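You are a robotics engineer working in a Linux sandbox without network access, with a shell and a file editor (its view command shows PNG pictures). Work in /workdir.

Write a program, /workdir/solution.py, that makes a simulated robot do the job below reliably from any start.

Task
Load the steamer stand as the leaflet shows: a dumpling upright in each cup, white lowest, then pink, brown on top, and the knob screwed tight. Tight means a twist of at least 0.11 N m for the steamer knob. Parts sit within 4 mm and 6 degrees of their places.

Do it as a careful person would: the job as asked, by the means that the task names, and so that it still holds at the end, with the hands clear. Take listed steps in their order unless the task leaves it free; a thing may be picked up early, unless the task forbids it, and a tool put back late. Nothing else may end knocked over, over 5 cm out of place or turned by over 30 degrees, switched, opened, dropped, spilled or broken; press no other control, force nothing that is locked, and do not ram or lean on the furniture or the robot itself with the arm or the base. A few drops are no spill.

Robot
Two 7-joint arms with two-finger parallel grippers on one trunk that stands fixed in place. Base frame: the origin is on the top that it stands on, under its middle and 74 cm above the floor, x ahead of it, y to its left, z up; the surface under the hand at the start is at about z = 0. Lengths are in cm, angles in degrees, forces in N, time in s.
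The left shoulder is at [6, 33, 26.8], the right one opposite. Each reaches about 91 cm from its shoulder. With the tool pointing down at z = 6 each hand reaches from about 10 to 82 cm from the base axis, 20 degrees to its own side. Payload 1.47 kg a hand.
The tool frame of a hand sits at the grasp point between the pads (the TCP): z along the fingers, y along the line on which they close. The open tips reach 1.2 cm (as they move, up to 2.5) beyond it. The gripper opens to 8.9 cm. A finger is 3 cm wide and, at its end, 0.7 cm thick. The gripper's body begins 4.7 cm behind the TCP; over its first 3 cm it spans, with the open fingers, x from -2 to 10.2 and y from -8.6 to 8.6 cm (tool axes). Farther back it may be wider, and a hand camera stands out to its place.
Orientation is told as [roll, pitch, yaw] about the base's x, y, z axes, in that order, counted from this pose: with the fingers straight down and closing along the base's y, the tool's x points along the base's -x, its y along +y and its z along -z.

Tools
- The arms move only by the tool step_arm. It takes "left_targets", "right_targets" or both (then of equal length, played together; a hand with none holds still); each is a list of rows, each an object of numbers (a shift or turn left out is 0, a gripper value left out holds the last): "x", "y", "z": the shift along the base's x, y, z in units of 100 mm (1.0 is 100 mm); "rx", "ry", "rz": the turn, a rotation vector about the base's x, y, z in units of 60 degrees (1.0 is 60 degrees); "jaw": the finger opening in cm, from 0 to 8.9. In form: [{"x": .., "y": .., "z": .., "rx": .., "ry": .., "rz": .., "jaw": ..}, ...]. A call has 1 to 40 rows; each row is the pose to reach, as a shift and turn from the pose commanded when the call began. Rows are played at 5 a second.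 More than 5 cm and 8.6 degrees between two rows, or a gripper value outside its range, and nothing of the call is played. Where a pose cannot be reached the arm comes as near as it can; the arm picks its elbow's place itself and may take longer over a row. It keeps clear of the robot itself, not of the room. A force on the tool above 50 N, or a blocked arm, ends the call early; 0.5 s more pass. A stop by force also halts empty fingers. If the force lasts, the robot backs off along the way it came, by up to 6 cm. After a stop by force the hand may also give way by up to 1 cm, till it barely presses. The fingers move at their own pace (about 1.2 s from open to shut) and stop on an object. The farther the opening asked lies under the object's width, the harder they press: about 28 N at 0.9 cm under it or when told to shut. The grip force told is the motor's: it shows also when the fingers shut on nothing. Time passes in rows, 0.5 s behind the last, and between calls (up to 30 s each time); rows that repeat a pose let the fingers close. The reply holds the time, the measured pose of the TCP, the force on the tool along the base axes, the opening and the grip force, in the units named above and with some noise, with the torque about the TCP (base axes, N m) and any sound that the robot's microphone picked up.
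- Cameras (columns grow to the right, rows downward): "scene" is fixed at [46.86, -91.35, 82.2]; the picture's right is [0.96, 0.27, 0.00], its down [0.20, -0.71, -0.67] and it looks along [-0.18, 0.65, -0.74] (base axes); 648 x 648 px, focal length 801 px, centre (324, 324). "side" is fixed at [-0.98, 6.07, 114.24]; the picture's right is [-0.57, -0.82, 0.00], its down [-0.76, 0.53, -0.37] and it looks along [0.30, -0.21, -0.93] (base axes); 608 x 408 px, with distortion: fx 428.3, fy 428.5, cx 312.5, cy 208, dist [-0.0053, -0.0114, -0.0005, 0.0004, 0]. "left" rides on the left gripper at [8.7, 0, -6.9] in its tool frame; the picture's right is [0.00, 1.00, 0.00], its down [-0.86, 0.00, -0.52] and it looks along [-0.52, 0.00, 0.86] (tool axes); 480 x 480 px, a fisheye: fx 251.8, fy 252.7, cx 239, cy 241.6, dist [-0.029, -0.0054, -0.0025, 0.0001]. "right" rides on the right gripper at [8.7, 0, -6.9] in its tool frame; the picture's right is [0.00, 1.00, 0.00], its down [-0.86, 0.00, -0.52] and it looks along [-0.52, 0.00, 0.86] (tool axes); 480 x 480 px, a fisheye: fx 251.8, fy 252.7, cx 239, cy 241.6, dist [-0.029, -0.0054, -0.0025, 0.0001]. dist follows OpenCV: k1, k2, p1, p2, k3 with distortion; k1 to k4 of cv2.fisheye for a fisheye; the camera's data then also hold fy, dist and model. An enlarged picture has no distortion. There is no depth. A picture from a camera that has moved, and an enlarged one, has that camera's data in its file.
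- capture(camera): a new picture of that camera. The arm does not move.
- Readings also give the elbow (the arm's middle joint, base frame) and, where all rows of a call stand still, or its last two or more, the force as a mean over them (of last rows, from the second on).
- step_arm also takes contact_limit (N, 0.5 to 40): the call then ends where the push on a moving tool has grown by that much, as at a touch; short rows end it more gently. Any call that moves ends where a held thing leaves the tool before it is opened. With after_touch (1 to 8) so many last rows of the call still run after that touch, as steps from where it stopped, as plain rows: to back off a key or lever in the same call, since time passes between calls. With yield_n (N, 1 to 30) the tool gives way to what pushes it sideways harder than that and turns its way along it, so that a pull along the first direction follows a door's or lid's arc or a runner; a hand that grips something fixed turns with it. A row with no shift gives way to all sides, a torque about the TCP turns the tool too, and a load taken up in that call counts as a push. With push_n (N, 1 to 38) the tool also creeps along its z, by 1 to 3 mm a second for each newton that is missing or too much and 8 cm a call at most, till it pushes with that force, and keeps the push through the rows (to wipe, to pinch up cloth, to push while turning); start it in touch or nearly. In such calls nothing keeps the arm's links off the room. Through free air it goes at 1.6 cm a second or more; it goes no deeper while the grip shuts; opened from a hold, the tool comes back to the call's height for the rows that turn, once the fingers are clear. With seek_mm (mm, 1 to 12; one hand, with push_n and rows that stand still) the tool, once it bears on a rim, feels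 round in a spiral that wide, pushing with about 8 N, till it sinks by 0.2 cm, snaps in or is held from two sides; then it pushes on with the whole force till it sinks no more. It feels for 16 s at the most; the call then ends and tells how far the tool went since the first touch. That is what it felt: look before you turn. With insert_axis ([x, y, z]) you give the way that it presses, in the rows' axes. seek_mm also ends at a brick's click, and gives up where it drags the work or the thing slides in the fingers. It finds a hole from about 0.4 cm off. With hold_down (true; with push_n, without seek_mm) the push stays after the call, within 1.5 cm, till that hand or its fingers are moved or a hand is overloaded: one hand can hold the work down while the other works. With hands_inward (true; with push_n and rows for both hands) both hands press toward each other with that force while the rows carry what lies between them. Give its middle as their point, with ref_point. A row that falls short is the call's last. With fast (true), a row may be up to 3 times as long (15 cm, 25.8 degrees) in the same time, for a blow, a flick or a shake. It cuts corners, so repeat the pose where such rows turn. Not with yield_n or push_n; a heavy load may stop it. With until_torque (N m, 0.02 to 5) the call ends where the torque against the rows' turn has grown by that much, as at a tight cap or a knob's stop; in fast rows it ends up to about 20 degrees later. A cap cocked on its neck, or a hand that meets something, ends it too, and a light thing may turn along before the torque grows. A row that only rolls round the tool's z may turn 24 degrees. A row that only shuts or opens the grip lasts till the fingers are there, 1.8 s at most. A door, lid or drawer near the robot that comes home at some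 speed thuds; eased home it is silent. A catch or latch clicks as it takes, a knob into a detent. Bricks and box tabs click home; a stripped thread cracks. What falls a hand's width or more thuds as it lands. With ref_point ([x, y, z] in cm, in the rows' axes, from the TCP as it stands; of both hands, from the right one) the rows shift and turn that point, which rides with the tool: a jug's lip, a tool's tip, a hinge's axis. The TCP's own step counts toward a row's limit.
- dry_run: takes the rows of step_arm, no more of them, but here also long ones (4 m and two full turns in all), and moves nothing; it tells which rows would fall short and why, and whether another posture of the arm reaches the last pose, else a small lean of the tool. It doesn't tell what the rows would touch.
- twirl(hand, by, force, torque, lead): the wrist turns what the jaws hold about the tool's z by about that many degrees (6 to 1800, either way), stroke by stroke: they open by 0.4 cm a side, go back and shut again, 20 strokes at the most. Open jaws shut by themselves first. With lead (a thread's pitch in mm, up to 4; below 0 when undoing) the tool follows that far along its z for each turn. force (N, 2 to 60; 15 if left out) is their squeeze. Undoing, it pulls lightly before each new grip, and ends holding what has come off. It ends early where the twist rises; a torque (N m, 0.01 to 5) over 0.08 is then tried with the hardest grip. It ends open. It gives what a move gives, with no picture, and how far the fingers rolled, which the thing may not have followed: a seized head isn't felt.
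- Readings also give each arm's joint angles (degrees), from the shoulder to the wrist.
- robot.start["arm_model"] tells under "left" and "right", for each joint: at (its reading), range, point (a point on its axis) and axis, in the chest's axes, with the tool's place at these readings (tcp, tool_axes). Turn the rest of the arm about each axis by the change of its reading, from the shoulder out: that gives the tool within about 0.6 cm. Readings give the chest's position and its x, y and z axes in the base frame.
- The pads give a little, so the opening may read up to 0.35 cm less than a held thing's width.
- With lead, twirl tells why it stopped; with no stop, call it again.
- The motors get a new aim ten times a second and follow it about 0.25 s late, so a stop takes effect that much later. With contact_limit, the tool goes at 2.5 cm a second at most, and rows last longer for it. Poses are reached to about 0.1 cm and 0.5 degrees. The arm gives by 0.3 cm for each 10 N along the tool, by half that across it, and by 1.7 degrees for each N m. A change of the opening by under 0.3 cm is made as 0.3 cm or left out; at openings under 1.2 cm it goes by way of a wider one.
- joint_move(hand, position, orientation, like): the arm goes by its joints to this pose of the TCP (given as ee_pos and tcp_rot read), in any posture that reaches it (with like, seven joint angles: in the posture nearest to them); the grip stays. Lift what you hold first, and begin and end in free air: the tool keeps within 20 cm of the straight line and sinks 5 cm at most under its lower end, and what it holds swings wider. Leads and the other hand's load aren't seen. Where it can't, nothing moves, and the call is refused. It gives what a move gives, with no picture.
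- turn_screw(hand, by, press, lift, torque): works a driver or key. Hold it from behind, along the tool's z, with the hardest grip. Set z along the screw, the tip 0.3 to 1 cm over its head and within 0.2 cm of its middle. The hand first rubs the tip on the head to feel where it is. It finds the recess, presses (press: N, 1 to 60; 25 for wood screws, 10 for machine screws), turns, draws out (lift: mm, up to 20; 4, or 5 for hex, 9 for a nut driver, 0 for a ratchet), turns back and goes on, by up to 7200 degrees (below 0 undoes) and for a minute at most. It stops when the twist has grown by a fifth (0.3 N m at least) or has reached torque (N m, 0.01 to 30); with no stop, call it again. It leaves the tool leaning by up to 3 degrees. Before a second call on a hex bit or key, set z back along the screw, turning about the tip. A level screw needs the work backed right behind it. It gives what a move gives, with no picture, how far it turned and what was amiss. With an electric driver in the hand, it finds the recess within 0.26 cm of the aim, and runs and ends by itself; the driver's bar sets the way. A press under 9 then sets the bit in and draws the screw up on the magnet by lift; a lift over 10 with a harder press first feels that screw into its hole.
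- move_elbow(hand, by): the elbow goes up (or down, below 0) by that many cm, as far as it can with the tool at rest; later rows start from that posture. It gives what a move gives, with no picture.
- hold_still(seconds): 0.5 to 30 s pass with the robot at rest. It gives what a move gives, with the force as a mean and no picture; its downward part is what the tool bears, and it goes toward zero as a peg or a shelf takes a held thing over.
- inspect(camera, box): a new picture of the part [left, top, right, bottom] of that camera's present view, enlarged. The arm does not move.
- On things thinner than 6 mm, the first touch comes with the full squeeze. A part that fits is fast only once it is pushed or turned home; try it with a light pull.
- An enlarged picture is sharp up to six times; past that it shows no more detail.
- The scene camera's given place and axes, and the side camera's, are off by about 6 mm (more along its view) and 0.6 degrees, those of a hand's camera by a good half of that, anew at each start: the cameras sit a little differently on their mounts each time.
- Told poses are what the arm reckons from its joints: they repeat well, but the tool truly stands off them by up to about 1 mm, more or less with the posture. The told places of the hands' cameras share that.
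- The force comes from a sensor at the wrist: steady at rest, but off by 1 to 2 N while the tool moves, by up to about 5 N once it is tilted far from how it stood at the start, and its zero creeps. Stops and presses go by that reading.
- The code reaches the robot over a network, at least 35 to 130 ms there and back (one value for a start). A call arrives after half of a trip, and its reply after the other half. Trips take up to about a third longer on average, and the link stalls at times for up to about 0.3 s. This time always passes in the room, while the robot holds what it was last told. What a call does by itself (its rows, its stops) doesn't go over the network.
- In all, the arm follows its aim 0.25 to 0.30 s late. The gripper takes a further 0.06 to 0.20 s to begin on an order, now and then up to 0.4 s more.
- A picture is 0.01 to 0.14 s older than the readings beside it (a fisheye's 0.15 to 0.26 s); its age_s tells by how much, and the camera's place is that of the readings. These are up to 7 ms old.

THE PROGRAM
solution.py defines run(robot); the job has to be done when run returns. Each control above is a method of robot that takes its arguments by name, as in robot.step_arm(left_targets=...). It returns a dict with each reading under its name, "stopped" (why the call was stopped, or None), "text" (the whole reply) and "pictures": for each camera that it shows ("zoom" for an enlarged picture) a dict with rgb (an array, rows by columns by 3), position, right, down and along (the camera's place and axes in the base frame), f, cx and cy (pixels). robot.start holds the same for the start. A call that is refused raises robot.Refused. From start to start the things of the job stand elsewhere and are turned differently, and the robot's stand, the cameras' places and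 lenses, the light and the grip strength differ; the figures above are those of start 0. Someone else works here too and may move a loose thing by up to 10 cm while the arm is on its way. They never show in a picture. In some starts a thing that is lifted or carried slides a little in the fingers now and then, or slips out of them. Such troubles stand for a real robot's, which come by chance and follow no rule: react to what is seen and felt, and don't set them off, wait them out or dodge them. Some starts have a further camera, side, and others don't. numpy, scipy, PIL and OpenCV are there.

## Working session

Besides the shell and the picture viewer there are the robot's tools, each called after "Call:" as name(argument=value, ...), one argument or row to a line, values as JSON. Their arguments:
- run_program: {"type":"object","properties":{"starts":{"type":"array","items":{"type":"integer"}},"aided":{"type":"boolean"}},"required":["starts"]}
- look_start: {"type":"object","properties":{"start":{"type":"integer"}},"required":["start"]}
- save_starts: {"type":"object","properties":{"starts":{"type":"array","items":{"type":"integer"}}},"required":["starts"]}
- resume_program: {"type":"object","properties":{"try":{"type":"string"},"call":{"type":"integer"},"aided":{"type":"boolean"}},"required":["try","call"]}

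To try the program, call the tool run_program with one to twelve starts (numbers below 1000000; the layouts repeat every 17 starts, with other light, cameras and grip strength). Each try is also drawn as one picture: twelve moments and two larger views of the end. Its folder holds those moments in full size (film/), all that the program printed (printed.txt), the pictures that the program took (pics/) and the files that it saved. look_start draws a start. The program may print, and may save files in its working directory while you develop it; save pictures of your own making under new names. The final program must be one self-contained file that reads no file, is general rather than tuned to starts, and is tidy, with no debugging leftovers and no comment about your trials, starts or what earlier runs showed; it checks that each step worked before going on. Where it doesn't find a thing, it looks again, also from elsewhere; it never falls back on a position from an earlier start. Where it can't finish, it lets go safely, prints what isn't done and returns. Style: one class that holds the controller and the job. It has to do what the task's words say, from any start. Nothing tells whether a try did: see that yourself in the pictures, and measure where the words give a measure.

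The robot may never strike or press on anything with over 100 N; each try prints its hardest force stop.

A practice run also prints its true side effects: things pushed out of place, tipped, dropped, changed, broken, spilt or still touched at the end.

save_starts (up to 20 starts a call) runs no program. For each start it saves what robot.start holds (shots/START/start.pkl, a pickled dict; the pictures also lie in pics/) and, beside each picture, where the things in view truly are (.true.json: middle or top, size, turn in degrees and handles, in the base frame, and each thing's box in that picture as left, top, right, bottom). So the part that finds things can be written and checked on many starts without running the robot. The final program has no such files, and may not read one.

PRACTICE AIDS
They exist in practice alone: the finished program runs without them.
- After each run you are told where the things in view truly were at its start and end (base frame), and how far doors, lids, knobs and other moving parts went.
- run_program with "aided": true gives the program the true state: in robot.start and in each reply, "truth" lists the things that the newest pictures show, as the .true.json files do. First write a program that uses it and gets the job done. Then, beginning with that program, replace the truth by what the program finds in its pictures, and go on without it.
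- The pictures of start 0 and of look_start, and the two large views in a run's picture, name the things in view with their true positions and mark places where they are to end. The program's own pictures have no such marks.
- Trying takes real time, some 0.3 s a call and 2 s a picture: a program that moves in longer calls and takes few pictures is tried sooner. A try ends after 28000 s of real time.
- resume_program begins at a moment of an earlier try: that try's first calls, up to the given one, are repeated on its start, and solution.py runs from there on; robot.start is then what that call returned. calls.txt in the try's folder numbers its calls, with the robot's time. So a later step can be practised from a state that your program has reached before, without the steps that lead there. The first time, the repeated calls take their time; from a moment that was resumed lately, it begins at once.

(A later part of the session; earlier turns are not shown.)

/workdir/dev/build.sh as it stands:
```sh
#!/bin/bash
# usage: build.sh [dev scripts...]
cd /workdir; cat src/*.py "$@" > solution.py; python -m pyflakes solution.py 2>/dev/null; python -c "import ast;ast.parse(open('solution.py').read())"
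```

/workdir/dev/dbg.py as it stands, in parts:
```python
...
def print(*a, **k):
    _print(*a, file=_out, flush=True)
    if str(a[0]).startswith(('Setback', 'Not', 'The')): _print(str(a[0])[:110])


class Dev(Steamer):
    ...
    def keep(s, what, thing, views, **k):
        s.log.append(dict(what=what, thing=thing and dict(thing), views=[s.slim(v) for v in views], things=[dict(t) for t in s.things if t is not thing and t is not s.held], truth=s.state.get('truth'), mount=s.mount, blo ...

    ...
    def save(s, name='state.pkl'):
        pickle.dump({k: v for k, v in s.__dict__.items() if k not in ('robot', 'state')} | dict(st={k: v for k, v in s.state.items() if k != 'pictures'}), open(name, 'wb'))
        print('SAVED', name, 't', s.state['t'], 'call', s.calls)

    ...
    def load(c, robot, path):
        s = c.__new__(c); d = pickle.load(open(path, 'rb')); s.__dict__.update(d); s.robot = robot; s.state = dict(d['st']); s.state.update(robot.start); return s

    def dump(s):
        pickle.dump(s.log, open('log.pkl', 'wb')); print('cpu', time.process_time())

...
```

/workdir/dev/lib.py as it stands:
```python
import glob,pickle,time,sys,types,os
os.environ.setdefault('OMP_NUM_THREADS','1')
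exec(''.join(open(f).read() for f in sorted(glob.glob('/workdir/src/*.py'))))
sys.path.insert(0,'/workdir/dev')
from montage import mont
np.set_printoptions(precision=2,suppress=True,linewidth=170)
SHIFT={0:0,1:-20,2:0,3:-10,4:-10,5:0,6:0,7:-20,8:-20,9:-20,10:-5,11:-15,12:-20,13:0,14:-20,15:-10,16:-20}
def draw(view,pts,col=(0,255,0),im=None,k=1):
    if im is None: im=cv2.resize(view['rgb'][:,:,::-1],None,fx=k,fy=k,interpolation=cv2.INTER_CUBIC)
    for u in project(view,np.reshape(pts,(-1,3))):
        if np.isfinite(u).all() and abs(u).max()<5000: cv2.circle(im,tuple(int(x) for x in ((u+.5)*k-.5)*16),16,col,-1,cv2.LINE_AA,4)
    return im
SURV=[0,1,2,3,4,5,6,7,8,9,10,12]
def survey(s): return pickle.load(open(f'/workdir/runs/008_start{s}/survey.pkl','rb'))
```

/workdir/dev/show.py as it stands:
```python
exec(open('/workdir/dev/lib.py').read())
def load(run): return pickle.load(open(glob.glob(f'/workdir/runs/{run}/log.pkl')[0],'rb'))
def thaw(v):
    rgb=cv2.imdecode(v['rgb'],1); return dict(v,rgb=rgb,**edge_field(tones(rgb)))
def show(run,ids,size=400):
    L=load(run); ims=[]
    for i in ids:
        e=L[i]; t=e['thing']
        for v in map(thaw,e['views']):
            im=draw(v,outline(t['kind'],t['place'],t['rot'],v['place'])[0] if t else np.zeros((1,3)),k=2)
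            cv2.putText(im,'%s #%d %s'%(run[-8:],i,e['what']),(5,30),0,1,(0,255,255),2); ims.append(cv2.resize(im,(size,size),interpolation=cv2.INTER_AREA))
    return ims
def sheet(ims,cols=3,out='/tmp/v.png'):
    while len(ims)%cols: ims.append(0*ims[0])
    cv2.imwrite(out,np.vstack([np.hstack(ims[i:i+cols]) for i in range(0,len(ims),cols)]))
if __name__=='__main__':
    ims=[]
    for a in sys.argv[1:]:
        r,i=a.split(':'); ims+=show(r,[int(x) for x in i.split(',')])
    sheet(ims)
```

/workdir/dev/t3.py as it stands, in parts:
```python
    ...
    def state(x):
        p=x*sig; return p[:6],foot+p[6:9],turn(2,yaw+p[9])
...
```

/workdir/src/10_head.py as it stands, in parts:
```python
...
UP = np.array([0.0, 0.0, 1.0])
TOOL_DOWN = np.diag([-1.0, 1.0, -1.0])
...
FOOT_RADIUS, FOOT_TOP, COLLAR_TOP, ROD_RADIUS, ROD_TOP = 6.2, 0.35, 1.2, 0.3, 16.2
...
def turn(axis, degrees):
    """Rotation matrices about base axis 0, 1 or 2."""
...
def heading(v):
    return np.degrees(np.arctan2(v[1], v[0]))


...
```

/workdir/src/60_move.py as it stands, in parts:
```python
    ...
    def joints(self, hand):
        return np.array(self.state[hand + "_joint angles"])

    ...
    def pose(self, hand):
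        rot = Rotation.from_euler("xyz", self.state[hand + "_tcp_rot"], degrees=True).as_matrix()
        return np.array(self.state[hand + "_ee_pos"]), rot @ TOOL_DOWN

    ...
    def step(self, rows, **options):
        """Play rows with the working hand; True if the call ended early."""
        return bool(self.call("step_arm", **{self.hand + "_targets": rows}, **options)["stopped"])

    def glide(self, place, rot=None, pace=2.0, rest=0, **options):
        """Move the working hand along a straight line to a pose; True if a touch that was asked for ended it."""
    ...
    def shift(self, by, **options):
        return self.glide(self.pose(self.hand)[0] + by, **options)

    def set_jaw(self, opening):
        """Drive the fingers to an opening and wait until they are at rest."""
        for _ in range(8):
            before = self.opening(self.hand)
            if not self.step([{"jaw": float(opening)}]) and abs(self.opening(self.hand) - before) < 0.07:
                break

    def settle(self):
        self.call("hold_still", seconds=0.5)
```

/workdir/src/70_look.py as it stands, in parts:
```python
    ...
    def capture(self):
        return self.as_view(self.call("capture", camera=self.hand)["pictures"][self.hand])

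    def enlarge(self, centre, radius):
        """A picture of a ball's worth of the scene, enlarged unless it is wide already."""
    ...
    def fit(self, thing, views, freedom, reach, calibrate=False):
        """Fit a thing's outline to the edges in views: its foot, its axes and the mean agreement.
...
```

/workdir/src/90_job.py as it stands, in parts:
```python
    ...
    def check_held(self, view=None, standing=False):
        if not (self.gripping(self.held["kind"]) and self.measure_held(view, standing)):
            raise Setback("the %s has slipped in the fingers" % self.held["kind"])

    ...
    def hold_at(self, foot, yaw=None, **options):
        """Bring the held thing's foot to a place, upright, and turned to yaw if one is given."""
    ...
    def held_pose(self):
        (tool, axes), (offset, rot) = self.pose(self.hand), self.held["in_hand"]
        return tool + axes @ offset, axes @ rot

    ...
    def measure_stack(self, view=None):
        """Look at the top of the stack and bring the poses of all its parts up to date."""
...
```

```bash
cd /workdir && cat runs/030_start0/log.txt | cut -c1-700; python dev/show.py 030_start0:0,3,4,5,6,7
```

```text
begin t 542.0 foot [ 13.59 -10.96  19.11] w 2.99 g 27.6 F [0.2, 0.3, -0.4] T [-0.03, 0.01, -0.01] [ 70.9 -48.8  -0.6 155.9   0.6  74.4  40.3]
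 543.6 c462 held     #0 knob [ 13.58 -10.86  16.77] sup 0.98 tilt 1
 543.6 c463 measure  #1 plate [ 13.6  -10.91  10.41] sup 0.92 est-true [ 0.   -0.01  0.01] tilt 0/0 dyaw -0
above t 545.3 foot [ 13.59 -10.88  16.57] w 2.99 g 28.1 F [-0.1, 0.3, -0.3] T [-0.02, -0.03, -0.01] [ 70.6 -48.   -0.5 159.7   0.8  69.7  40. ]
 548.1 c466   STOP step_arm stopped in row 11 (right hand): the force on the tool changed by as much as was asked; the comm [13.62, -10.88, 19.08] w 2.96 g 27.9
touch t 548.1 foot [ 13.61 -10.91  15.65] w 2.96 g 27.9 F [0.3, -1.4, 1.1] T [-0.03, -0.02, 0.0] [ 70.4 -47.6  -0.4 161.    0.8  68.   39.8]
rest t 549.2 foot [ 13.61 -10.91  15.65] w 2.96 g 28.0 F [0.3, -1.5, 1.0] T [-0.03, -0.02, 0.0] [ 70.4 -47.5  -0.4 161.    0.8  68.   39.8]
t: 615.0
left_ee_pos: [32.0, 51.22, 37.84]
left_tcp_rot: [0.1, 0.1, -145.0]
left_contact_force: [0.0, -0.2, -0.1]
left_mean force: [-0.04, -0.11, -0.11]
left_ft_torque: [0.03, 0.01, -0.01]
left_opening: 8.87
left_grasp_force: 0.1
left_joint angles: [-33.6, -30.1, -1.0, 120.1, -0.5, 89.9, 0.5]
left_elbow: [-2.49, 27.51, 54.8]
right_ee_pos: [13.28, -10.99, 18.72]
right_tcp_rot: [0.0, 1.8, 18.6]
right_contact_force: [0.1, 0.3, -0.3]
right_mean force: [0.03, 0.21, -0.26]
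right_ft_torque: [-0.01, 0.0, -0.02]
right_opening: 4.52
right_grasp_force: 0.1
right_joint angles: [-4.9, -89.3, 50.4, 155.7, 52.7, 106.4, 175.6]
right_elbow: [-22.81, -26.5, 30.51]
chest position: [0.0, 0.02, 26.78]
chest axes
twirl t 615.0 foot [ 13.1  -11.03  15.3 ] w 4.52 g 0.1 F [0.1, 0.3, -0.3] T [-0.01, 0.0, -0.02] [ -4.9 -89.3  50.4 155.7  52.7 106.4 175.6]
[('steamer stand', [13.3, -11.0, 8.1], 14.0), ('steamer plate', [13.3, -11.0, 3.5], -13.0), ('steamer plate', [13.2, -11.1, 12.7], 82.0), ('steamer plate', [13.3, -11.0, 8.1], -101.0)]
 617.7 c471   STOP twirl the wrist has no room to roll [13.28, -10.99, 18.72] w 2.87 g 27.7
t: 617.7
left_ee_pos: [32.0, 51.22, 37.84]
left_tcp_rot: [0.1, 0.1, -145.0]
left_contact_force: [0.0, -0.2, -0.2]
left_mean force: [-0.05, -0.12, -0.12]
left_ft_torque: [0.03, 0.02, -0.01]
left_opening: 8.87
left_grasp_force: 0.1
left_joint angles: [-33.6, -30.1, -1.0, 120.1, -0.5, 89.9, 0.5]
left_elbow: [-2.49, 27.39, 54.81]
right_ee_pos: [13.28, -10.99, 18.72]
right_tcp_rot: [0.0, 1.8, 18.6]
right_contact_force: [0.1, 0.1, 0.0]
right_mean force: [0.17, 0.32, -0.05]
right_ft_torque: [0.02, 0.01, -0.02]
right_opening: 2.87
right_grasp_force: 27.7
right_joint angles: [-4.9, -89.3, 50.4, 155.7, 52.7, 106.4, 175.6]
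right_elbow: [-22.81, -26.5, 30.51]
chest position: [0.0, 0.02, 26.78]
chest axe
twirl t 617.7 foot [ 13.1  -11.03  15.3 ] w 2.87 g 27.7 F [0.1, 0.1, 0.0] T [0.02, 0.01, -0.02] [ -4.9 -89.3  50.4 155.7  52.7 106.4 175.6]
[('steamer stand', [13.3, -11.0, 8.1], 14.0), ('steamer plate', [13.3, -11.0, 3.5], -13.0), ('steamer plate', [13.2, -11.1, 12.7], 82.0), ('steamer plate', [13.3, -11.0, 8.1], -101.0)]
cpu 0.963705196Traceback (most recent call last):
  File "/workdir/dev/show.py", line 19, in <module>
    r,i=a.split(':'); ims+=show(r,[int(x) for x in i.split(',')])
                           ~~~~^^^^^^^^^^^^^^^^^^^^^^^^^^^^^^^^^^
  File "/workdir/dev/show.py", line 8, in show
    e=L[i]; t=e['thing']
      ~^^^
IndexError: list index out of range
```

View /tmp/v.png

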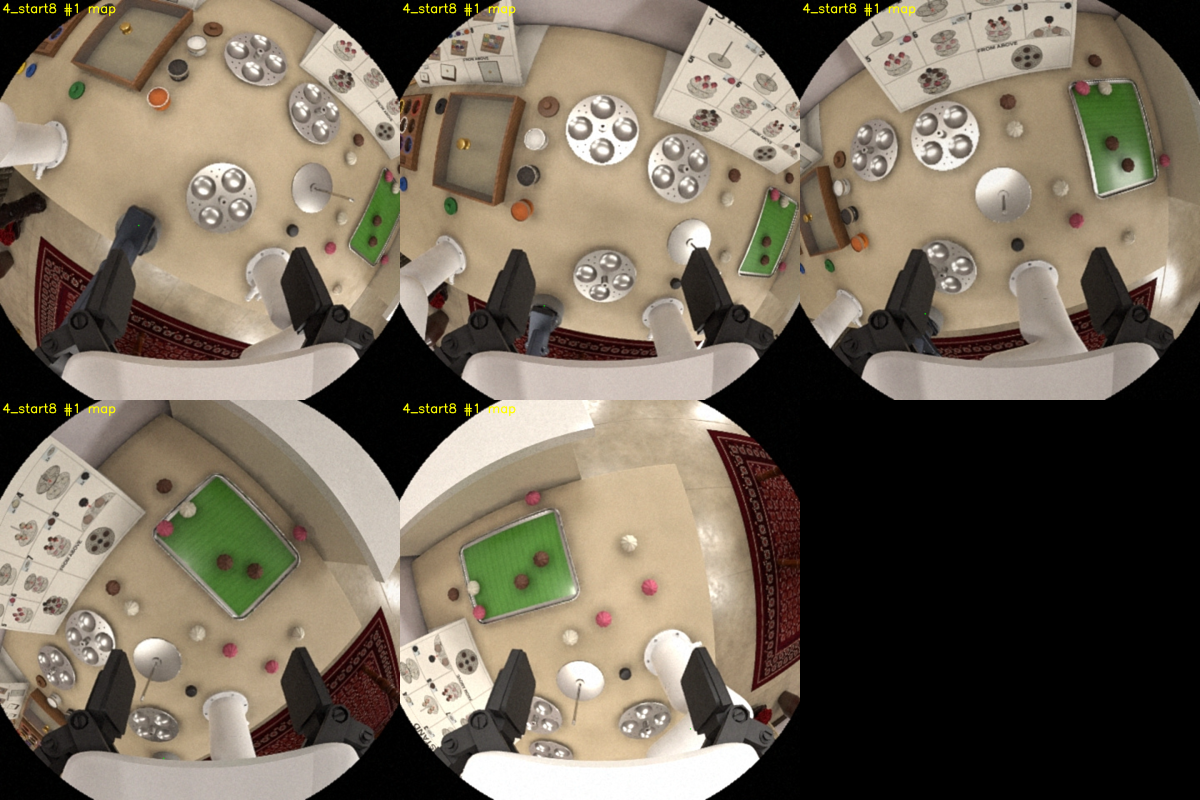

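```bash
cd /workdir && cat runs/030_start0/calls.txt | tail -14; python dev/show.py 030_start0:0,1,2,3,4,5
```

```text
459 542.0 s capture
460 543.6 s step_arm
461 543.7 s inspect
462 543.8 s inspect
463 543.9 s capture
464 545.3 s step_arm
465 545.4 s inspect
466 548.1 s step_arm
467 549.2 s hold_still
468 549.2 s inspect
469 615.0 s twirl
470 615.0 s capture
471 617.7 s twirl
472 617.8 s capture
```

View /tmp/v.png

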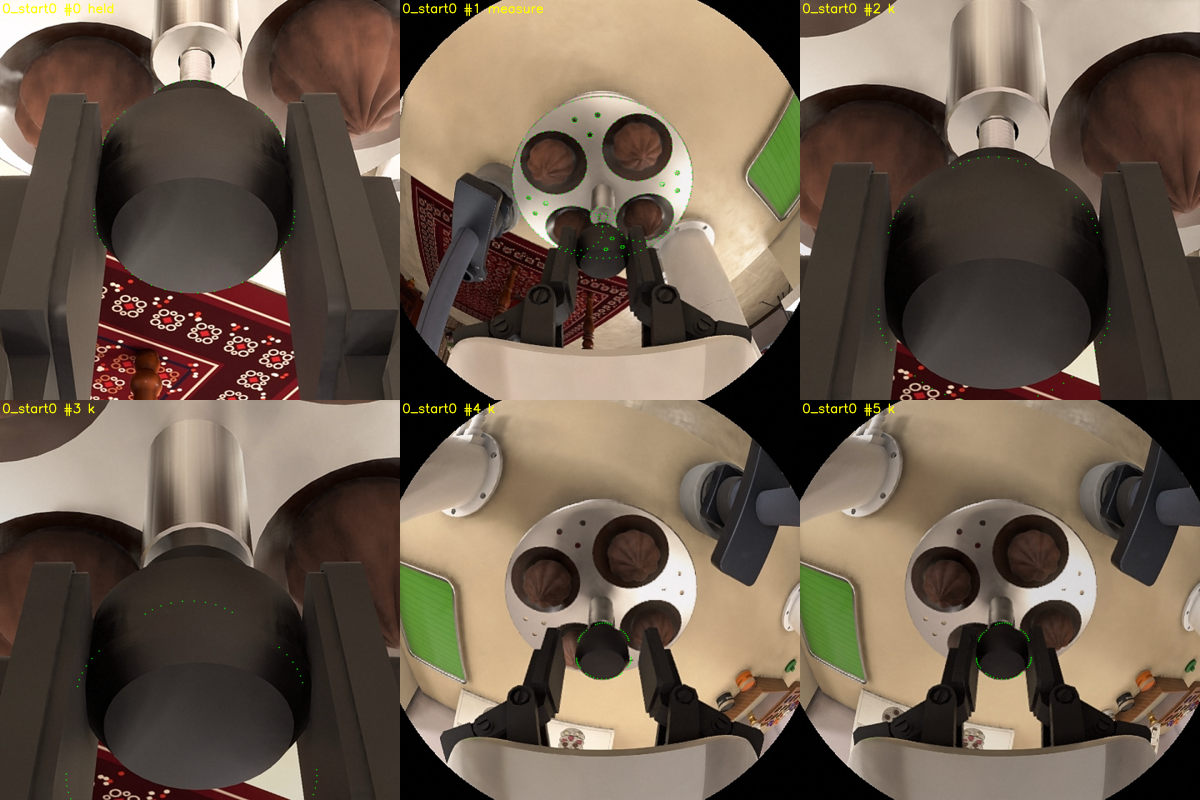

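```bash
cd /workdir && cat > dev/e12.py <<'EOF'


def run(robot):
    s = Dev.load(robot, '/workdir/runs/024_start0/knob.pkl')
    def show(w):
        d = s.state; print(w, 't %.1f' % d['t'], s.pose('right')[0], np.array(d['right_tcp_rot']), 'w', d['right_opening'], 'g', d['right_grasp_force'], 'F', d['right_contact_force'], 'T', d['right_ft_torque'], s.joints('right').round(), [(t['centre'][:2], t['yaw']) for t in s.state.get('truth') or [] if 'stand' in t['name']])
    try:
        s.hold_at(s.stand['place'] + (ROD_TOP + 0.6) * UP, rest=3)
        s.check_held(); s.measure_stack(s.capture())
        s.hold_at(s.stand['place'] + (ROD_TOP + 0.4) * UP, rest=3); show('above')
        s.shift(-1.5 * UP, pace=0.1, contact_limit=3); show('touch')
        knob = s.held; foot, rot = s.held_pose(); knob.update(place=foot, rot=np.eye(3)); s.held = None
        place, mid = s.pose('right')
        def roll(by, down=0, pace=15, rest=1, **o):
            n = int(np.ceil(abs(by) / pace)); z = s.pose('right')[1][:, 2]
            rows = [dict(zip(('x', 'y', 'z', 'rx', 'ry', 'rz'), (np.r_[z * down / 10, z * by / 60] * min(k / n, 1)).tolist())) for k in range(1, n + 1 + rest)]
            return s.step(rows, **o)
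        total = 0
        for k in range(34):
            s.set_jaw(3.9)
            s.glide(place, turn(2, 45) @ mid, rest=1)
            if k % 4 == 0:
                v = s.enlarge(knob['place'] + UP, 2.6)
                f, r, sup = s.fit(knob, [v], np.diag([0.1, 0.1, 0.5, 0, 0, 0])[:, :3], 0.5); print('   knob', f, sup); knob['place'][2] = f[2]; s.keep('k', dict(knob, place=f), [v])
            s.set_jaw(0); show('   shut')
            was = s.pose('right')[1]
            st = roll(90, 0.04, pace=8, until_torque=0.1)
            total += np.linalg.norm(Rotation.from_matrix(s.pose('right')[1] @ was.T).as_rotvec(degrees=True))
            show('stroke %d %.0f' % (k, total))
            if st: break
        s.save('snug.pkl')
        for k in range(12):
            roll(3, rest=2); s.capture(); show('fine')
            if abs(s.state['right_ft_torque'][2]) > 0.3: break
        v = s.enlarge(knob['place'] + UP, 2.6)
        f, r, sup = s.fit(knob, [v], np.diag([0.1, 0.1, 0.5, 0, 0, 0])[:, :3], 0.5); print('   knob', f, sup); s.keep('k', dict(knob, place=f), [v])
        s.set_jaw(4.4); s.shift(8 * UP); s.capture(); show('end')
    finally: s.dump()
EOF
dev/build.sh dev/dbg.py dev/e12.py
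```

```text
(no output)
```

Call:
resume_program(
  try="024_start0",
  call=459,
  aided=true,
)

```text
start 0: the program ran to its end; ended at 861 s after 191 calls; force stops 0; side effects: none; picture: runs/031_start0/film.png
truly, at the start (base frame, cm): steamer stand middle [13.7, -10.9, 8.1], turned 18.0 degrees; steamer plate middle [18.6, 13.0, 2.3], turned -64.0 degrees; white dumpling middle [12.8, -22.5, 1.6], turned 114.0 degrees; white dumpling middle [55.4, -48.2, 1.6], turned 118.0 degrees; white dumpling middle [30.7, -56.9, 1.6], turned -24.0 degrees; white dumpling middle [37.8, -35.9, 2.0], turned -145.0 degrees; steamer plate middle [47.7, 16.5, 2.3], turned -70.0 degrees; pink dumpling middle [49.7, -17.5, 1.6], turned 71.0 degrees; pink dumpling middle [27.0, -29.3, 1.6], turned -90.0 degrees; pink dumpling middle [43.8, -22.8, 1.6], turned 77.0 degrees; pink dumpling middle [37.4, -21.6, 1.6], turned -112.0 degrees; steamer plate middle [45.5, -2.2, 2.3], turned -50.0 degrees; brown dumpling middle [29.0, -40.1, 2.0], turned -43.0 degrees; brown dumpling middle [47.2, -44.2, 2.0], turned -29.0 degrees; brown dumpling middle [33.9, -46.2, 2.0], turned -96.0 degrees; brown dumpling middle [19.7, -48.8, 1.6], turned -107.0 degrees
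truly, at the end (base frame, cm): steamer stand middle [13.7, -11.0, 8.1], turned 1.0 degrees; steamer plate middle [13.7, -10.9, 3.5], turned -27.0 degrees; white dumpling middle [18.1, -12.9, 3.1], turned -160.0 degrees; white dumpling middle [11.8, -15.1, 3.1], turned -126.0 degrees; steamer plate middle [13.6, -11.0, 12.7], turned 69.0 degrees; pink dumpling middle [11.9, -15.3, 7.7], turned -98.0 degrees; pink dumpling middle [18.1, -12.8, 7.7], turned -13.0 degrees; steamer plate middle [13.7, -10.9, 8.1], turned -114.0 degrees; brown dumpling middle [9.4, -9.1, 12.3], turned 17.0 degrees; brown dumpling middle [15.5, -6.5, 12.3], turned 10.0 degrees; brown dumpling middle [18.1, -12.6, 12.3], turned -10.0 degrees; brown dumpling middle [12.0, -15.1, 12.3], turned -55.0 degrees; steamer knob middle [13.7, -11.0, 16.3], turned -75.0 degrees; spice box cover middle [39.5, 46.0, 4.0], turned -90.0 degrees; green tin lid middle [21.7, 52.8, 1.2], turned 0.0 degrees; black pepper tin middle [35.4, 29.8, 2.0], turned -90.0 degrees
```

```bash
cd /workdir && grep -v "   shut" runs/031_start0/log.txt | cut -c1-210
```

```text
 543.6 c461 held     #0 knob [ 13.56 -10.91  16.77] sup 0.98 est-true [-0.04 -0.02  0.07] tilt 0/1
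 543.6 c462 measure  #1 plate [ 13.59 -10.95  10.4 ] sup 0.92 est-true [-0.01 -0.05  0.  ] tilt 0/0 dyaw -0
above t 545.2 [ 13.7  -10.84  20.  ] [   0.1   -1.8 -149.9] w 2.99 g 28.1 F [-0.2, 0.3, -0.2] T [-0.03, -0.05, 0.0] [ 70. -48.  -1. 160.   1.  70.  40.] [([13.7, -10.9], 18.0)]
 547.9 c464   STOP step_arm stopped in row 11 (right hand): the force on the tool changed by as much as was asked; the comm [13.65, -10.9, 19.08] w 2.96 g 27.6
touch t 547.9 [ 13.65 -10.9   19.08] [   0.    -1.8 -149.9] w 2.96 g 27.6 F [-0.1, -0.2, 0.0] T [-0.01, -0.01, 0.0] [ 70. -48.  -0. 161.   1.  68.  40.] [([13.6, -10.9], 18.0)]
   knob [ 13.65 -10.89  15.65] 0.9615000810242776
stroke 0 90 t 558.2 [ 13.62 -10.85  19.05] [  1.5   0.2 164.9] w 2.96 g 27.4 F [-0.2, -1.1, 0.0] T [0.26, 0.01, -0.02] [ 59. -48.  11. 161.   8.  69.  78.] [([13.6, -10.9], 18.0)]
stroke 1 180 t 569.8 [ 13.62 -10.88  19.08] [  1.   -0.4 164.7] w 2.92 g 27.8 F [-1.3, 2.9, -0.1] T [0.46, 0.02, -0.01] [ 59. -49.  10. 161.   8.  68.  78.] [([13.7, -10.9], 18.0)]
stroke 2 271 t 582.0 [ 13.63 -10.88  19.01] [  1.2   0.1 165.1] w 2.92 g 27.8 F [-0.1, 0.1, -0.1] T [0.11, -0.03, -0.01] [ 59. -49.  11. 161.   8.  68.  78.] [([13.7, -10.9], 18.0)]
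stroke 3 361 t 594.6 [ 13.69 -10.93  19.04] [  1.5  -0.1 165. ] w 2.92 g 28.0 F [0.2, -0.7, -0.4] T [0.29, 0.03, -0.03] [ 59. -48.  11. 161.   8.  69.  78.] [([13.7, -11.0], 18.0)]
   knob [ 13.71 -10.96  15.55] 0.9569229060256665
stroke 4 451 t 606.5 [ 13.71 -10.97  19.06] [  1.3  -0.4 165.1] w 2.92 g 27.8 F [0.1, -1.1, 0.0] T [0.27, 0.01, -0.03] [ 59. -48.  10. 161.   8.  69.  78.] [([13.7, -11.0], 18.0)]
stroke 5 541 t 618.2 [ 13.58 -10.86  19.12] [  1.2   0.  165. ] w 2.87 g 27.6 F [0.4, -1.9, 1.1] T [0.3, 0.02, -0.02] [ 59. -49.  11. 161.   9.  69.  78.] [([13.6, -11.0], 17.0)]
stroke 6 631 t 630.4 [ 13.67 -10.92  19.05] [  1.5  -0.4 165.2] w 2.92 g 28.2 F [0.4, -2.1, 0.1] T [0.23, 0.01, -0.02] [ 59. -48.  10. 161.   8.  69.  78.] [([13.6, -11.0], 17.0)]
stroke 7 721 t 642.2 [ 13.65 -10.88  19.12] [  1.3  -0.5 165.1] w 2.92 g 27.9 F [-0.5, -1.5, 2.6] T [0.49, 0.07, 0.01] [ 59. -48.  11. 161.   9.  69.  77.] [([13.6, -11.0], 17.0)]
   knob [ 13.59 -10.99  15.47] 0.9499592544961293
stroke 8 811 t 653.7 [ 13.61 -10.94  19.1 ] [  1.   -0.1 165.1] w 2.92 g 27.7 F [0.0, -1.8, 0.0] T [0.3, 0.01, -0.02] [ 59. -49.  11. 161.   8.  68.  78.] [([13.6, -11.0], 17.0)]
stroke 9 901 t 666.1 [ 13.68 -10.92  18.98] [  1.6  -0.2 165.2] w 2.92 g 27.2 F [-0.3, -1.8, -0.3] T [0.24, 0.03, -0.02] [ 59. -48.  11. 161.   9.  69.  78.] [([13.6, -11.0], 18.0)]
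stroke 10 991 t 677.7 [ 13.65 -10.92  19.05] [  1.   -0.1 164.9] w 2.92 g 27.8 F [0.3, -1.8, 0.0] T [0.28, 0.0, -0.02] [ 59. -49.  10. 161.   8.  68.  78.] [([13.6, -11.0], 17.0)]
stroke 11 1082 t 689.7 [ 13.67 -10.93  19.06] [  1.4  -0.2 164.7] w 2.92 g 28.3 F [0.2, -2.5, 3.1] T [0.35, 0.08, 0.01] [ 59. -49.  11. 161.   9.  69.  78.] [([13.6, -11.0], 17.0)]
   knob [ 13.66 -10.95  15.39] 0.9460511285599914
stroke 12 1172 t 702.0 [ 13.63 -10.91  19.07] [  1.1   1.  165.8] w 2.92 g 28.1 F [0.6, -1.7, -0.3] T [0.27, -0.01, -0.02] [ 59. -49.  12. 161.   8.  68.  78.] [([13.6, -11.0], 17.0)]
stroke 13 1261 t 713.8 [ 13.66 -10.91  19.11] [  1.6  -0.3 165.2] w 2.92 g 27.4 F [0.2, -0.7, -0.2] T [0.42, -0.01, -0.02] [ 58. -48.  11. 161.   9.  69.  77.] [([13.6, -11.0], 17.0)]
stroke 14 1351 t 725.6 [ 13.63 -10.94  19.07] [  1.1   0.3 164.8] w 2.92 g 27.7 F [0.3, -2.6, 2.7] T [0.27, 0.06, 0.01] [ 58. -49.  12. 161.   9.  69.  78.] [([13.6, -11.0], 17.0)]
stroke 15 1441 t 738.4 [ 13.67 -10.83  19.02] [  1.5   0.4 165.5] w 2.92 g 27.8 F [0.5, -1.7, 0.0] T [0.25, -0.05, -0.01] [ 58. -48.  12. 161.   9.  69.  77.] [([13.6, -10.9], 17.0)]
   knob [ 13.63 -10.97  15.26] 0.9528494218659528
stroke 16 1532 t 750.3 [ 13.63 -10.92  19.04] [  1.3  -0.3 165. ] w 2.92 g 27.9 F [-0.3, -1.0, 0.2] T [0.43, 0.0, -0.02] [ 57. -49.  12. 161.  10.  69.  76.] [([13.6, -11.0], 17.0)]
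stroke 17 1622 t 761.8 [ 13.61 -10.93  19.01] [  1.2   0.1 165.1] w 2.92 g 28.2 F [-0.2, -1.3, 0.0] T [0.28, 0.01, 0.01] [ 58. -49.  12. 161.   9.  69.  77.] [([13.6, -11.0], 17.0)]
stroke 18 1712 t 773.4 [ 13.71 -10.91  19.04] [  1.2   0.  165.3] w 2.92 g 28.2 F [-0.1, -1.6, -0.2] T [0.25, -0.04, 0.0] [ 58. -49.  12. 161.   9.  69.  77.] [([13.6, -11.0], 17.0)]
stroke 19 1802 t 785.2 [ 13.67 -10.94  19.06] [  1.3  -0.4 164.9] w 2.92 g 28.2 F [0.2, -1.2, 0.1] T [0.27, 0.01, -0.01] [ 57. -49.  12. 161.  10.  69.  77.] [([13.6, -11.0], 17.0)]
   knob [ 13.63 -11.    15.16] 0.9696292313067487
stroke 20 1892 t 797.3 [ 13.67 -10.92  19.02] [  1.1  -0.2 165.2] w 2.92 g 28.3 F [0.3, -1.5, 0.0] T [0.28, 0.03, -0.01] [ 57. -49.  12. 161.  10.  69.  76.] [([13.6, -11.0], 17.0)]
stroke 21 1981 t 808.9 [ 13.62 -10.86  19.09] [  1.7   0.1 165.2] w 2.92 g 27.6 F [0.4, -1.7, 0.1] T [0.27, 0.03, 0.01] [ 58. -48.  12. 161.   9.  69.  77.] [([13.6, -11.0], 17.0)]
stroke 22 2071 t 821.1 [ 13.65 -10.9   19.09] [  1.4  -0.5 164.9] w 2.92 g 27.5 F [-0.3, -1.4, 3.4] T [0.2, 0.04, 0.03] [ 58. -49.  12. 161.  10.  69.  77.] [([13.6, -11.0], 17.0)]
stroke 23 2161 t 833.0 [ 13.63 -10.91  19.13] [  1.2   0.  165.3] w 2.92 g 27.9 F [0.3, -1.0, -0.2] T [0.28, 0.0, 0.03] [ 57. -49.  12. 161.  10.  69.  76.] [([13.7, -11.0], 17.0)]
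   knob [ 13.66 -11.02  15.06] 0.9826739003196998
 842.5 c621   STOP step_arm stopped in row 3 (right hand): the torque grew by the amount asked; the commanded pose is now t [13.66, -10.93, 19.04] w 2.87 g 28.1
stroke 24 2172 t 842.5 [ 13.66 -10.93  19.04] [   0.1   -1.8 -115.8] w 2.87 g 28.1 F [-0.4, 0.9, 0.0] T [-0.01, 0.01, -0.09] [ 77. -47.  -5. 161.  -4.  68.  10.] [([13.7, -11.0], 17.0)]
SAVED snug.pkl t 842.5 call 621
fine t 843.7 [ 13.66 -10.93  19.04] [   0.1   -1.8 -118.1] w 2.87 g 27.8 F [0.2, 1.0, -0.2] T [-0.15, 0.05, 0.11] [ 76. -47.  -5. 161.  -4.  68.  12.] [([13.7, -11.0], 17.0)]
fine t 844.9 [ 13.66 -10.92  19.04] [   0.1   -1.8 -121.3] w 2.87 g 28.1 F [0.2, -1.0, 0.3] T [0.1, 0.03, 0.1] [ 75. -47.  -4. 161.  -3.  68.  15.] [([13.7, -11.0], 17.0)]
fine t 846.2 [ 13.67 -10.92  19.04] [   0.1   -2.  -124.2] w 2.87 g 28.0 F [0.6, -0.2, -0.1] T [0.15, 0.16, 0.17] [ 74. -47.  -4. 161.  -2.  68.  17.] [([13.7, -11.0], 17.0)]
fine t 847.5 [ 13.66 -10.93  19.04] [   0.1   -1.8 -127.2] w 2.87 g 28.1 F [0.6, 0.3, 0.0] T [-0.04, 0.19, 0.16] [ 74. -47.  -3. 161.  -2.  68.  20.] [([13.7, -11.0], 17.0)]
fine t 848.7 [ 13.63 -10.92  19.03] [   0.3   -1.8 -129.9] w 2.87 g 28.0 F [-1.2, -0.2, 0.0] T [0.12, 0.26, 0.19] [ 73. -47.  -2. 161.  -1.  68.  22.] [([13.6, -11.0], 16.0)]
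fine t 850.0 [ 13.59 -10.9   19.03] [   0.5   -1.8 -132.9] w 2.87 g 28.2 F [-1.1, 0.3, 0.2] T [0.12, 0.29, 0.19] [ 72. -47.  -1. 161.  -1.  68.  24.] [([13.6, -11.0], 15.0)]
fine t 851.2 [ 13.69 -10.91  19.05] [   0.6   -1.9 -136.5] w 2.87 g 28.1 F [1.2, 1.5, 0.0] T [0.14, 0.1, 0.1] [ 71. -47.  -0. 161.   0.  68.  27.] [([13.7, -11.0], 12.0)]
fine t 852.5 [ 13.62 -10.96  19.04] [   0.7   -1.7 -139.4] w 2.87 g 28.1 F [-0.3, -0.2, -0.1] T [0.18, 0.09, 0.17] [ 70. -47.   0. 161.   1.  68.  30.] [([13.6, -11.0], 11.0)]
fine t 853.8 [ 13.62 -10.95  19.04] [   0.7   -1.8 -142.5] w 2.87 g 27.8 F [-2.7, 0.2, 0.0] T [-0.08, 0.14, 0.1] [ 70. -47.   1. 161.   1.  68.  32.] [([13.6, -11.0], 8.0)]
fine t 855.0 [ 13.62 -10.9   19.03] [   0.9   -1.6 -145.4] w 2.87 g 28.3 F [-3.3, 0.6, 0.2] T [-0.06, -0.01, 0.07] [ 70. -47.   1. 161.   1.  68.  35.] [([13.6, -10.9], 6.0)]
fine t 856.3 [ 13.7  -10.93  19.05] [   0.9   -1.6 -148.3] w 2.92 g 27.6 F [0.7, -2.3, 1.2] T [0.13, -0.03, 0.06] [ 69. -47.   1. 161.   1.  68.  38.] [([13.7, -11.0], 4.0)]
fine t 857.6 [ 13.67 -10.9   19.05] [   1.    -1.8 -151.3] w 2.92 g 28.5 F [-1.4, -1.2, 0.5] T [0.24, 0.13, 0.02] [ 68. -47.   2. 161.   2.  68.  40.] [([13.6, -11.0], 1.0)]
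   knob [ 13.66 -10.93  15.06] 0.9521288152382831
end t 861.2 [ 13.62 -10.96  27.02] [   1.1   -1.2 -151.3] w 4.4 g 0.0 F [-0.1, 0.3, 0.1] T [-0.01, -0.02, 0.01] [ 68. -49.   2. 148.   1.  82.  40.] [([13.7, -11.0], 1.0)]
cpu 1.700693424
```

```bash
cd /workdir && grep -n -E "^(61[89]|62[0-3]) " runs/031_start0/calls.txt; cat > dev/e13.py <<'EOF'


def run(robot):
    s = Dev.load(robot, '/workdir/runs/031_start0/snug.pkl')
    def show(w):
        d = s.state; print(w, 't %.1f' % d['t'], s.pose('right')[0], np.array(d['right_tcp_rot']), 'w', d['right_opening'], 'g', d['right_grasp_force'], 'F', d['right_contact_force'], 'T', d['right_ft_torque'], [(t['centre'][:2], t['yaw']) for t in s.state.get('truth') or [] if 'stand' in t['name'] or 'knob' in t['name']])
    try:
        knob = [t for t in s.things if t['kind'] == 'knob'][0]
        s.set_jaw(4.2)
        R = s.pose('right')[1]; R = turn(2, heading(R[:, 0]) - 180) @ TOOL_DOWN
        s.glide(np.r_[13.66, -10.98, 15.06 + 3.45], R, rest=2); show('free')
        s.set_jaw(0); show('shut')
        s.step([{}] * 8, push_n=15, hold_down=True); show('push')
        s.settle(); show('rest')
        s.step(s.rows((0, 0, 0), (0, 0, -3), rest=2)); show('plain')
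        if s.state['right_contact_force'][2] < 8:
            s.step(s.rows((0, 0, -0.45), rest=2)); show('down')
        for k in range(22):
            s.step(s.rows((0, 0, 0), (0, 0, -3), rest=2)); s.capture(); show('fine')
        s.set_jaw(4.4); s.shift(8 * UP); s.capture(); show('end')
    finally: s.dump()
EOF
dev/build.sh dev/dbg.py dev/e13.py
```

```text
618:618 839.3 s inspect
619:619 840.5 s step_arm
620:620 841.3 s step_arm
621:621 842.5 s step_arm
622:622 843.7 s step_arm
623:623 843.7 s capture
```

Call:
resume_program(
  try="031_start0",
  call=621,
  aided=true,
)

```text
start 0: the program ran to its end; ended at 885 s after 56 calls; force stops 0; side effects: none; picture: runs/032_start0/film.png
truly, at the start (base frame, cm): steamer stand middle [13.7, -10.9, 8.1], turned 18.0 degrees; steamer plate middle [18.6, 13.0, 2.3], turned -64.0 degrees; white dumpling middle [12.8, -22.5, 1.6], turned 114.0 degrees; white dumpling middle [55.4, -48.2, 1.6], turned 118.0 degrees; white dumpling middle [30.7, -56.9, 1.6], turned -24.0 degrees; white dumpling middle [37.8, -35.9, 2.0], turned -145.0 degrees; steamer plate middle [47.7, 16.5, 2.3], turned -70.0 degrees; pink dumpling middle [49.7, -17.5, 1.6], turned 71.0 degrees; pink dumpling middle [27.0, -29.3, 1.6], turned -90.0 degrees; pink dumpling middle [43.8, -22.8, 1.6], turned 77.0 degrees; pink dumpling middle [37.4, -21.6, 1.6], turned -112.0 degrees; steamer plate middle [45.5, -2.2, 2.3], turned -50.0 degrees; brown dumpling middle [29.0, -40.1, 2.0], turned -43.0 degrees; brown dumpling middle [47.2, -44.2, 2.0], turned -29.0 degrees; brown dumpling middle [33.9, -46.2, 2.0], turned -96.0 degrees; brown dumpling middle [19.7, -48.8, 1.6], turned -107.0 degrees
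truly, at the end (base frame, cm): steamer stand middle [13.8, -10.8, 8.1], turned 3.0 degrees; steamer plate middle [13.8, -10.7, 3.5], turned -25.0 degrees; white dumpling middle [18.2, -12.6, 3.1], turned -158.0 degrees; white dumpling middle [12.0, -14.9, 3.1], turned -124.0 degrees; steamer plate middle [13.7, -10.8, 12.7], turned 70.0 degrees; pink dumpling middle [12.1, -15.2, 7.7], turned -97.0 degrees; pink dumpling middle [18.3, -12.5, 7.7], turned -12.0 degrees; steamer plate middle [13.8, -10.8, 8.1], turned -113.0 degrees; brown dumpling middle [9.4, -9.1, 12.3], turned 19.0 degrees; brown dumpling middle [15.5, -6.2, 12.3], turned 11.0 degrees; brown dumpling middle [18.3, -12.3, 12.3], turned -9.0 degrees; brown dumpling middle [12.2, -15.0, 12.3], turned -54.0 degrees; steamer knob middle [13.8, -10.8, 16.3], turned -94.0 degrees; spice box cover middle [39.5, 46.0, 4.0], turned -90.0 degrees; green tin lid middle [21.7, 52.8, 1.2], turned 0.0 degrees; black pepper tin middle [35.4, 29.8, 2.0], turned -90.0 degrees
```

```bash
cd /workdir && cat runs/032_start0/log.txt | cut -c1-200
```

```text
free t 845.7 [ 13.66 -11.03  18.51] [   0.     0.1 -115.3] w 4.2 g 0.0 F [0.1, 0.4, 0.0] T [-0.04, 0.0, 0.01] [([13.7, -11.0], 17.0), ([13.7, -11.0], -41.0)]
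shut t 847.9 [ 13.64 -11.01  18.52] [   0.     0.1 -115.3] w 2.87 g 28.7 F [-1.3, 1.1, 0.2] T [-0.03, 0.02, 0.02] [([13.7, -11.0], 17.0), ([13.7, -11.0], -41.0)]
push t 850.1 [ 13.65 -10.98  18.52] [   0.1    0.  -115.4] w 2.87 g 28.0 F [-3.4, -7.4, 15.6] T [-0.25, 0.03, -0.01] [([13.7, -10.9], 17.0), ([13.7, -10.9], -41.0)]
rest t 851.1 [ 13.62 -10.97  18.53] [   0.1    0.1 -115.4] w 2.87 g 28.2 F [-3.1, -7.0, 15.3] T [-0.21, 0.02, -0.01] [([13.7, -10.9], 17.0), ([13.7, -10.9], -41.0)]
plain t 852.3 [ 13.61 -10.93  18.52] [   0.1    0.1 -118.3] w 2.87 g 28.6 F [-3.5, -5.2, 13.0] T [-0.19, 0.06, 0.12] [([13.7, -10.9], 16.0), ([13.7, -10.9], -44.0)]
fine t 853.5 [ 13.62 -10.93  18.52] [   0.1    0.2 -121.2] w 2.87 g 27.8 F [-4.2, -2.7, 12.4] T [-0.2, 0.06, 0.14] [([13.7, -10.9], 16.0), ([13.7, -10.9], -47.0)]
fine t 854.8 [ 13.61 -10.92  18.52] [   0.1    0.2 -123.9] w 2.87 g 27.8 F [-3.7, -2.4, 12.2] T [-0.22, 0.02, 0.18] [([13.7, -10.9], 16.0), ([13.7, -10.9], -49.0)]
fine t 856.1 [ 13.67 -10.86  18.5 ] [   0.     0.3 -127.4] w 2.87 g 28.1 F [-3.9, -3.1, 12.7] T [-0.11, 0.08, 0.12] [([13.7, -10.8], 16.0), ([13.7, -10.8], -53.0)]
fine t 857.4 [ 13.67 -10.85  18.5 ] [   0.     0.3 -130. ] w 2.87 g 27.9 F [-3.7, -3.9, 12.9] T [-0.15, 0.01, 0.17] [([13.7, -10.8], 16.0), ([13.7, -10.8], -55.0)]
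fine t 858.7 [ 13.67 -10.84  18.5 ] [   0.     0.4 -132.9] w 2.87 g 27.8 F [-3.8, -2.9, 12.4] T [-0.19, 0.01, 0.25] [([13.7, -10.8], 16.0), ([13.7, -10.8], -58.0)]
fine t 860.0 [ 13.68 -10.81  18.49] [  -0.1    0.3 -136. ] w 2.87 g 27.9 F [-1.9, 1.3, 10.2] T [-0.11, 0.01, 0.23] [([13.7, -10.8], 15.0), ([13.7, -10.8], -61.0)]
fine t 861.2 [ 13.67 -10.82  18.49] [  -0.1    0.5 -138.8] w 2.87 g 27.8 F [-1.6, 0.8, 10.5] T [-0.14, -0.01, 0.31] [([13.7, -10.8], 15.0), ([13.7, -10.8], -64.0)]
fine t 862.5 [ 13.72 -10.79  18.49] [  -0.2    0.2 -141.9] w 2.87 g 28.0 F [-1.6, 0.1, 10.5] T [0.07, 0.05, 0.29] [([13.7, -10.8], 15.0), ([13.7, -10.8], -66.0)]
fine t 863.8 [ 13.71 -10.79  18.49] [  -0.1    0.3 -144.6] w 2.87 g 27.5 F [-1.3, 0.4, 10.6] T [-0.02, 0.06, 0.32] [([13.7, -10.8], 15.0), ([13.7, -10.8], -69.0)]
fine t 865.0 [ 13.72 -10.79  18.49] [  -0.1    0.4 -147.8] w 2.92 g 27.3 F [-1.2, 0.8, 10.4] T [-0.02, 0.07, 0.34] [([13.8, -10.8], 15.0), ([13.8, -10.8], -72.0)]
fine t 866.3 [ 13.72 -10.79  18.48] [  -0.3    0.3 -150.7] w 2.92 g 27.5 F [-0.9, -0.6, 11.3] T [-0.06, -0.02, 0.32] [([13.8, -10.8], 15.0), ([13.8, -10.8], -75.0)]
fine t 867.6 [ 13.74 -10.78  18.47] [  -0.3    0.2 -153.8] w 2.92 g 27.7 F [-1.3, 0.2, 10.5] T [0.12, 0.03, 0.37] [([13.8, -10.8], 14.0), ([13.8, -10.8], -77.0)]
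fine t 868.8 [ 13.74 -10.78  18.47] [  -0.1    0.5 -156.8] w 2.92 g 28.2 F [-1.1, 0.8, 10.2] T [-0.04, 0.01, 0.39] [([13.8, -10.8], 14.0), ([13.8, -10.8], -80.0)]
fine t 870.1 [ 13.76 -10.78  18.47] [  -0.3    0.3 -159.7] w 2.92 g 28.2 F [-0.5, -0.5, 10.6] T [0.1, -0.01, 0.34] [([13.8, -10.8], 12.0), ([13.8, -10.8], -83.0)]
fine t 871.4 [ 13.72 -10.81  18.46] [  -0.2    0.2 -162.7] w 2.92 g 27.8 F [0.0, -1.2, 11.0] T [0.0, 0.04, 0.35] [([13.8, -10.8], 10.0), ([13.8, -10.8], -85.0)]
fine t 872.7 [ 13.75 -10.8   18.45] [  -0.3    0.5 -165.8] w 2.92 g 28.1 F [0.2, 1.0, 10.1] T [-0.2, -0.04, 0.35] [([13.8, -10.8], 7.0), ([13.8, -10.8], -88.0)]
fine t 873.9 [ 13.79 -10.81  18.46] [  -0.3    0.3 -168.8] w 2.92 g 27.8 F [-0.1, -1.0, 11.3] T [-0.15, 0.04, 0.34] [([13.8, -10.8], 5.0), ([13.8, -10.8], -91.0)]
fine t 875.2 [ 13.68 -10.79  18.43] [  -0.1    0.1 -171.7] w 2.92 g 28.1 F [-1.2, 0.4, 10.1] T [-0.03, -0.02, 0.35] [([13.7, -10.8], 3.0), ([13.7, -10.8], -93.0)]
fine t 876.5 [ 13.68 -10.79  18.4 ] [  -0.4    0.3 -174.8] w 2.96 g 28.2 F [-1.0, 1.7, 8.3] T [0.04, -0.06, 0.33] [([13.8, -10.8], 3.0), ([13.8, -10.8], -94.0)]
fine t 877.8 [ 13.72 -10.79  18.37] [  -0.4    0.2 -178. ] w 2.96 g 28.1 F [-1.1, 1.2, 8.1] T [0.15, -0.04, 0.2] [([13.8, -10.8], 3.0), ([13.8, -10.8], -94.0)]
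fine t 879.0 [ 13.72 -10.8   18.34] [ -0.5   0.2 179. ] w 2.99 g 27.5 F [-1.1, 2.1, 7.9] T [-0.11, 0.03, 0.26] [([13.8, -10.8], 3.0), ([13.8, -10.8], -94.0)]
fine t 880.3 [ 13.72 -10.78  18.28] [ -0.2   0.  176.1] w 2.99 g 28.3 F [-0.4, 2.4, 7.6] T [-0.06, 0.03, 0.26] [([13.8, -10.8], 3.0), ([13.8, -10.8], -94.0)]
end t 884.6 [ 13.66 -11.04  25.89] [ -0.1   0.  175.4] w 4.4 g 0.1 F [0.0, 0.3, -0.2] T [-0.03, -0.02, 0.0] [([13.8, -10.8], 3.0), ([13.8, -10.8], -94.0)]
cpu 1.461484021
```

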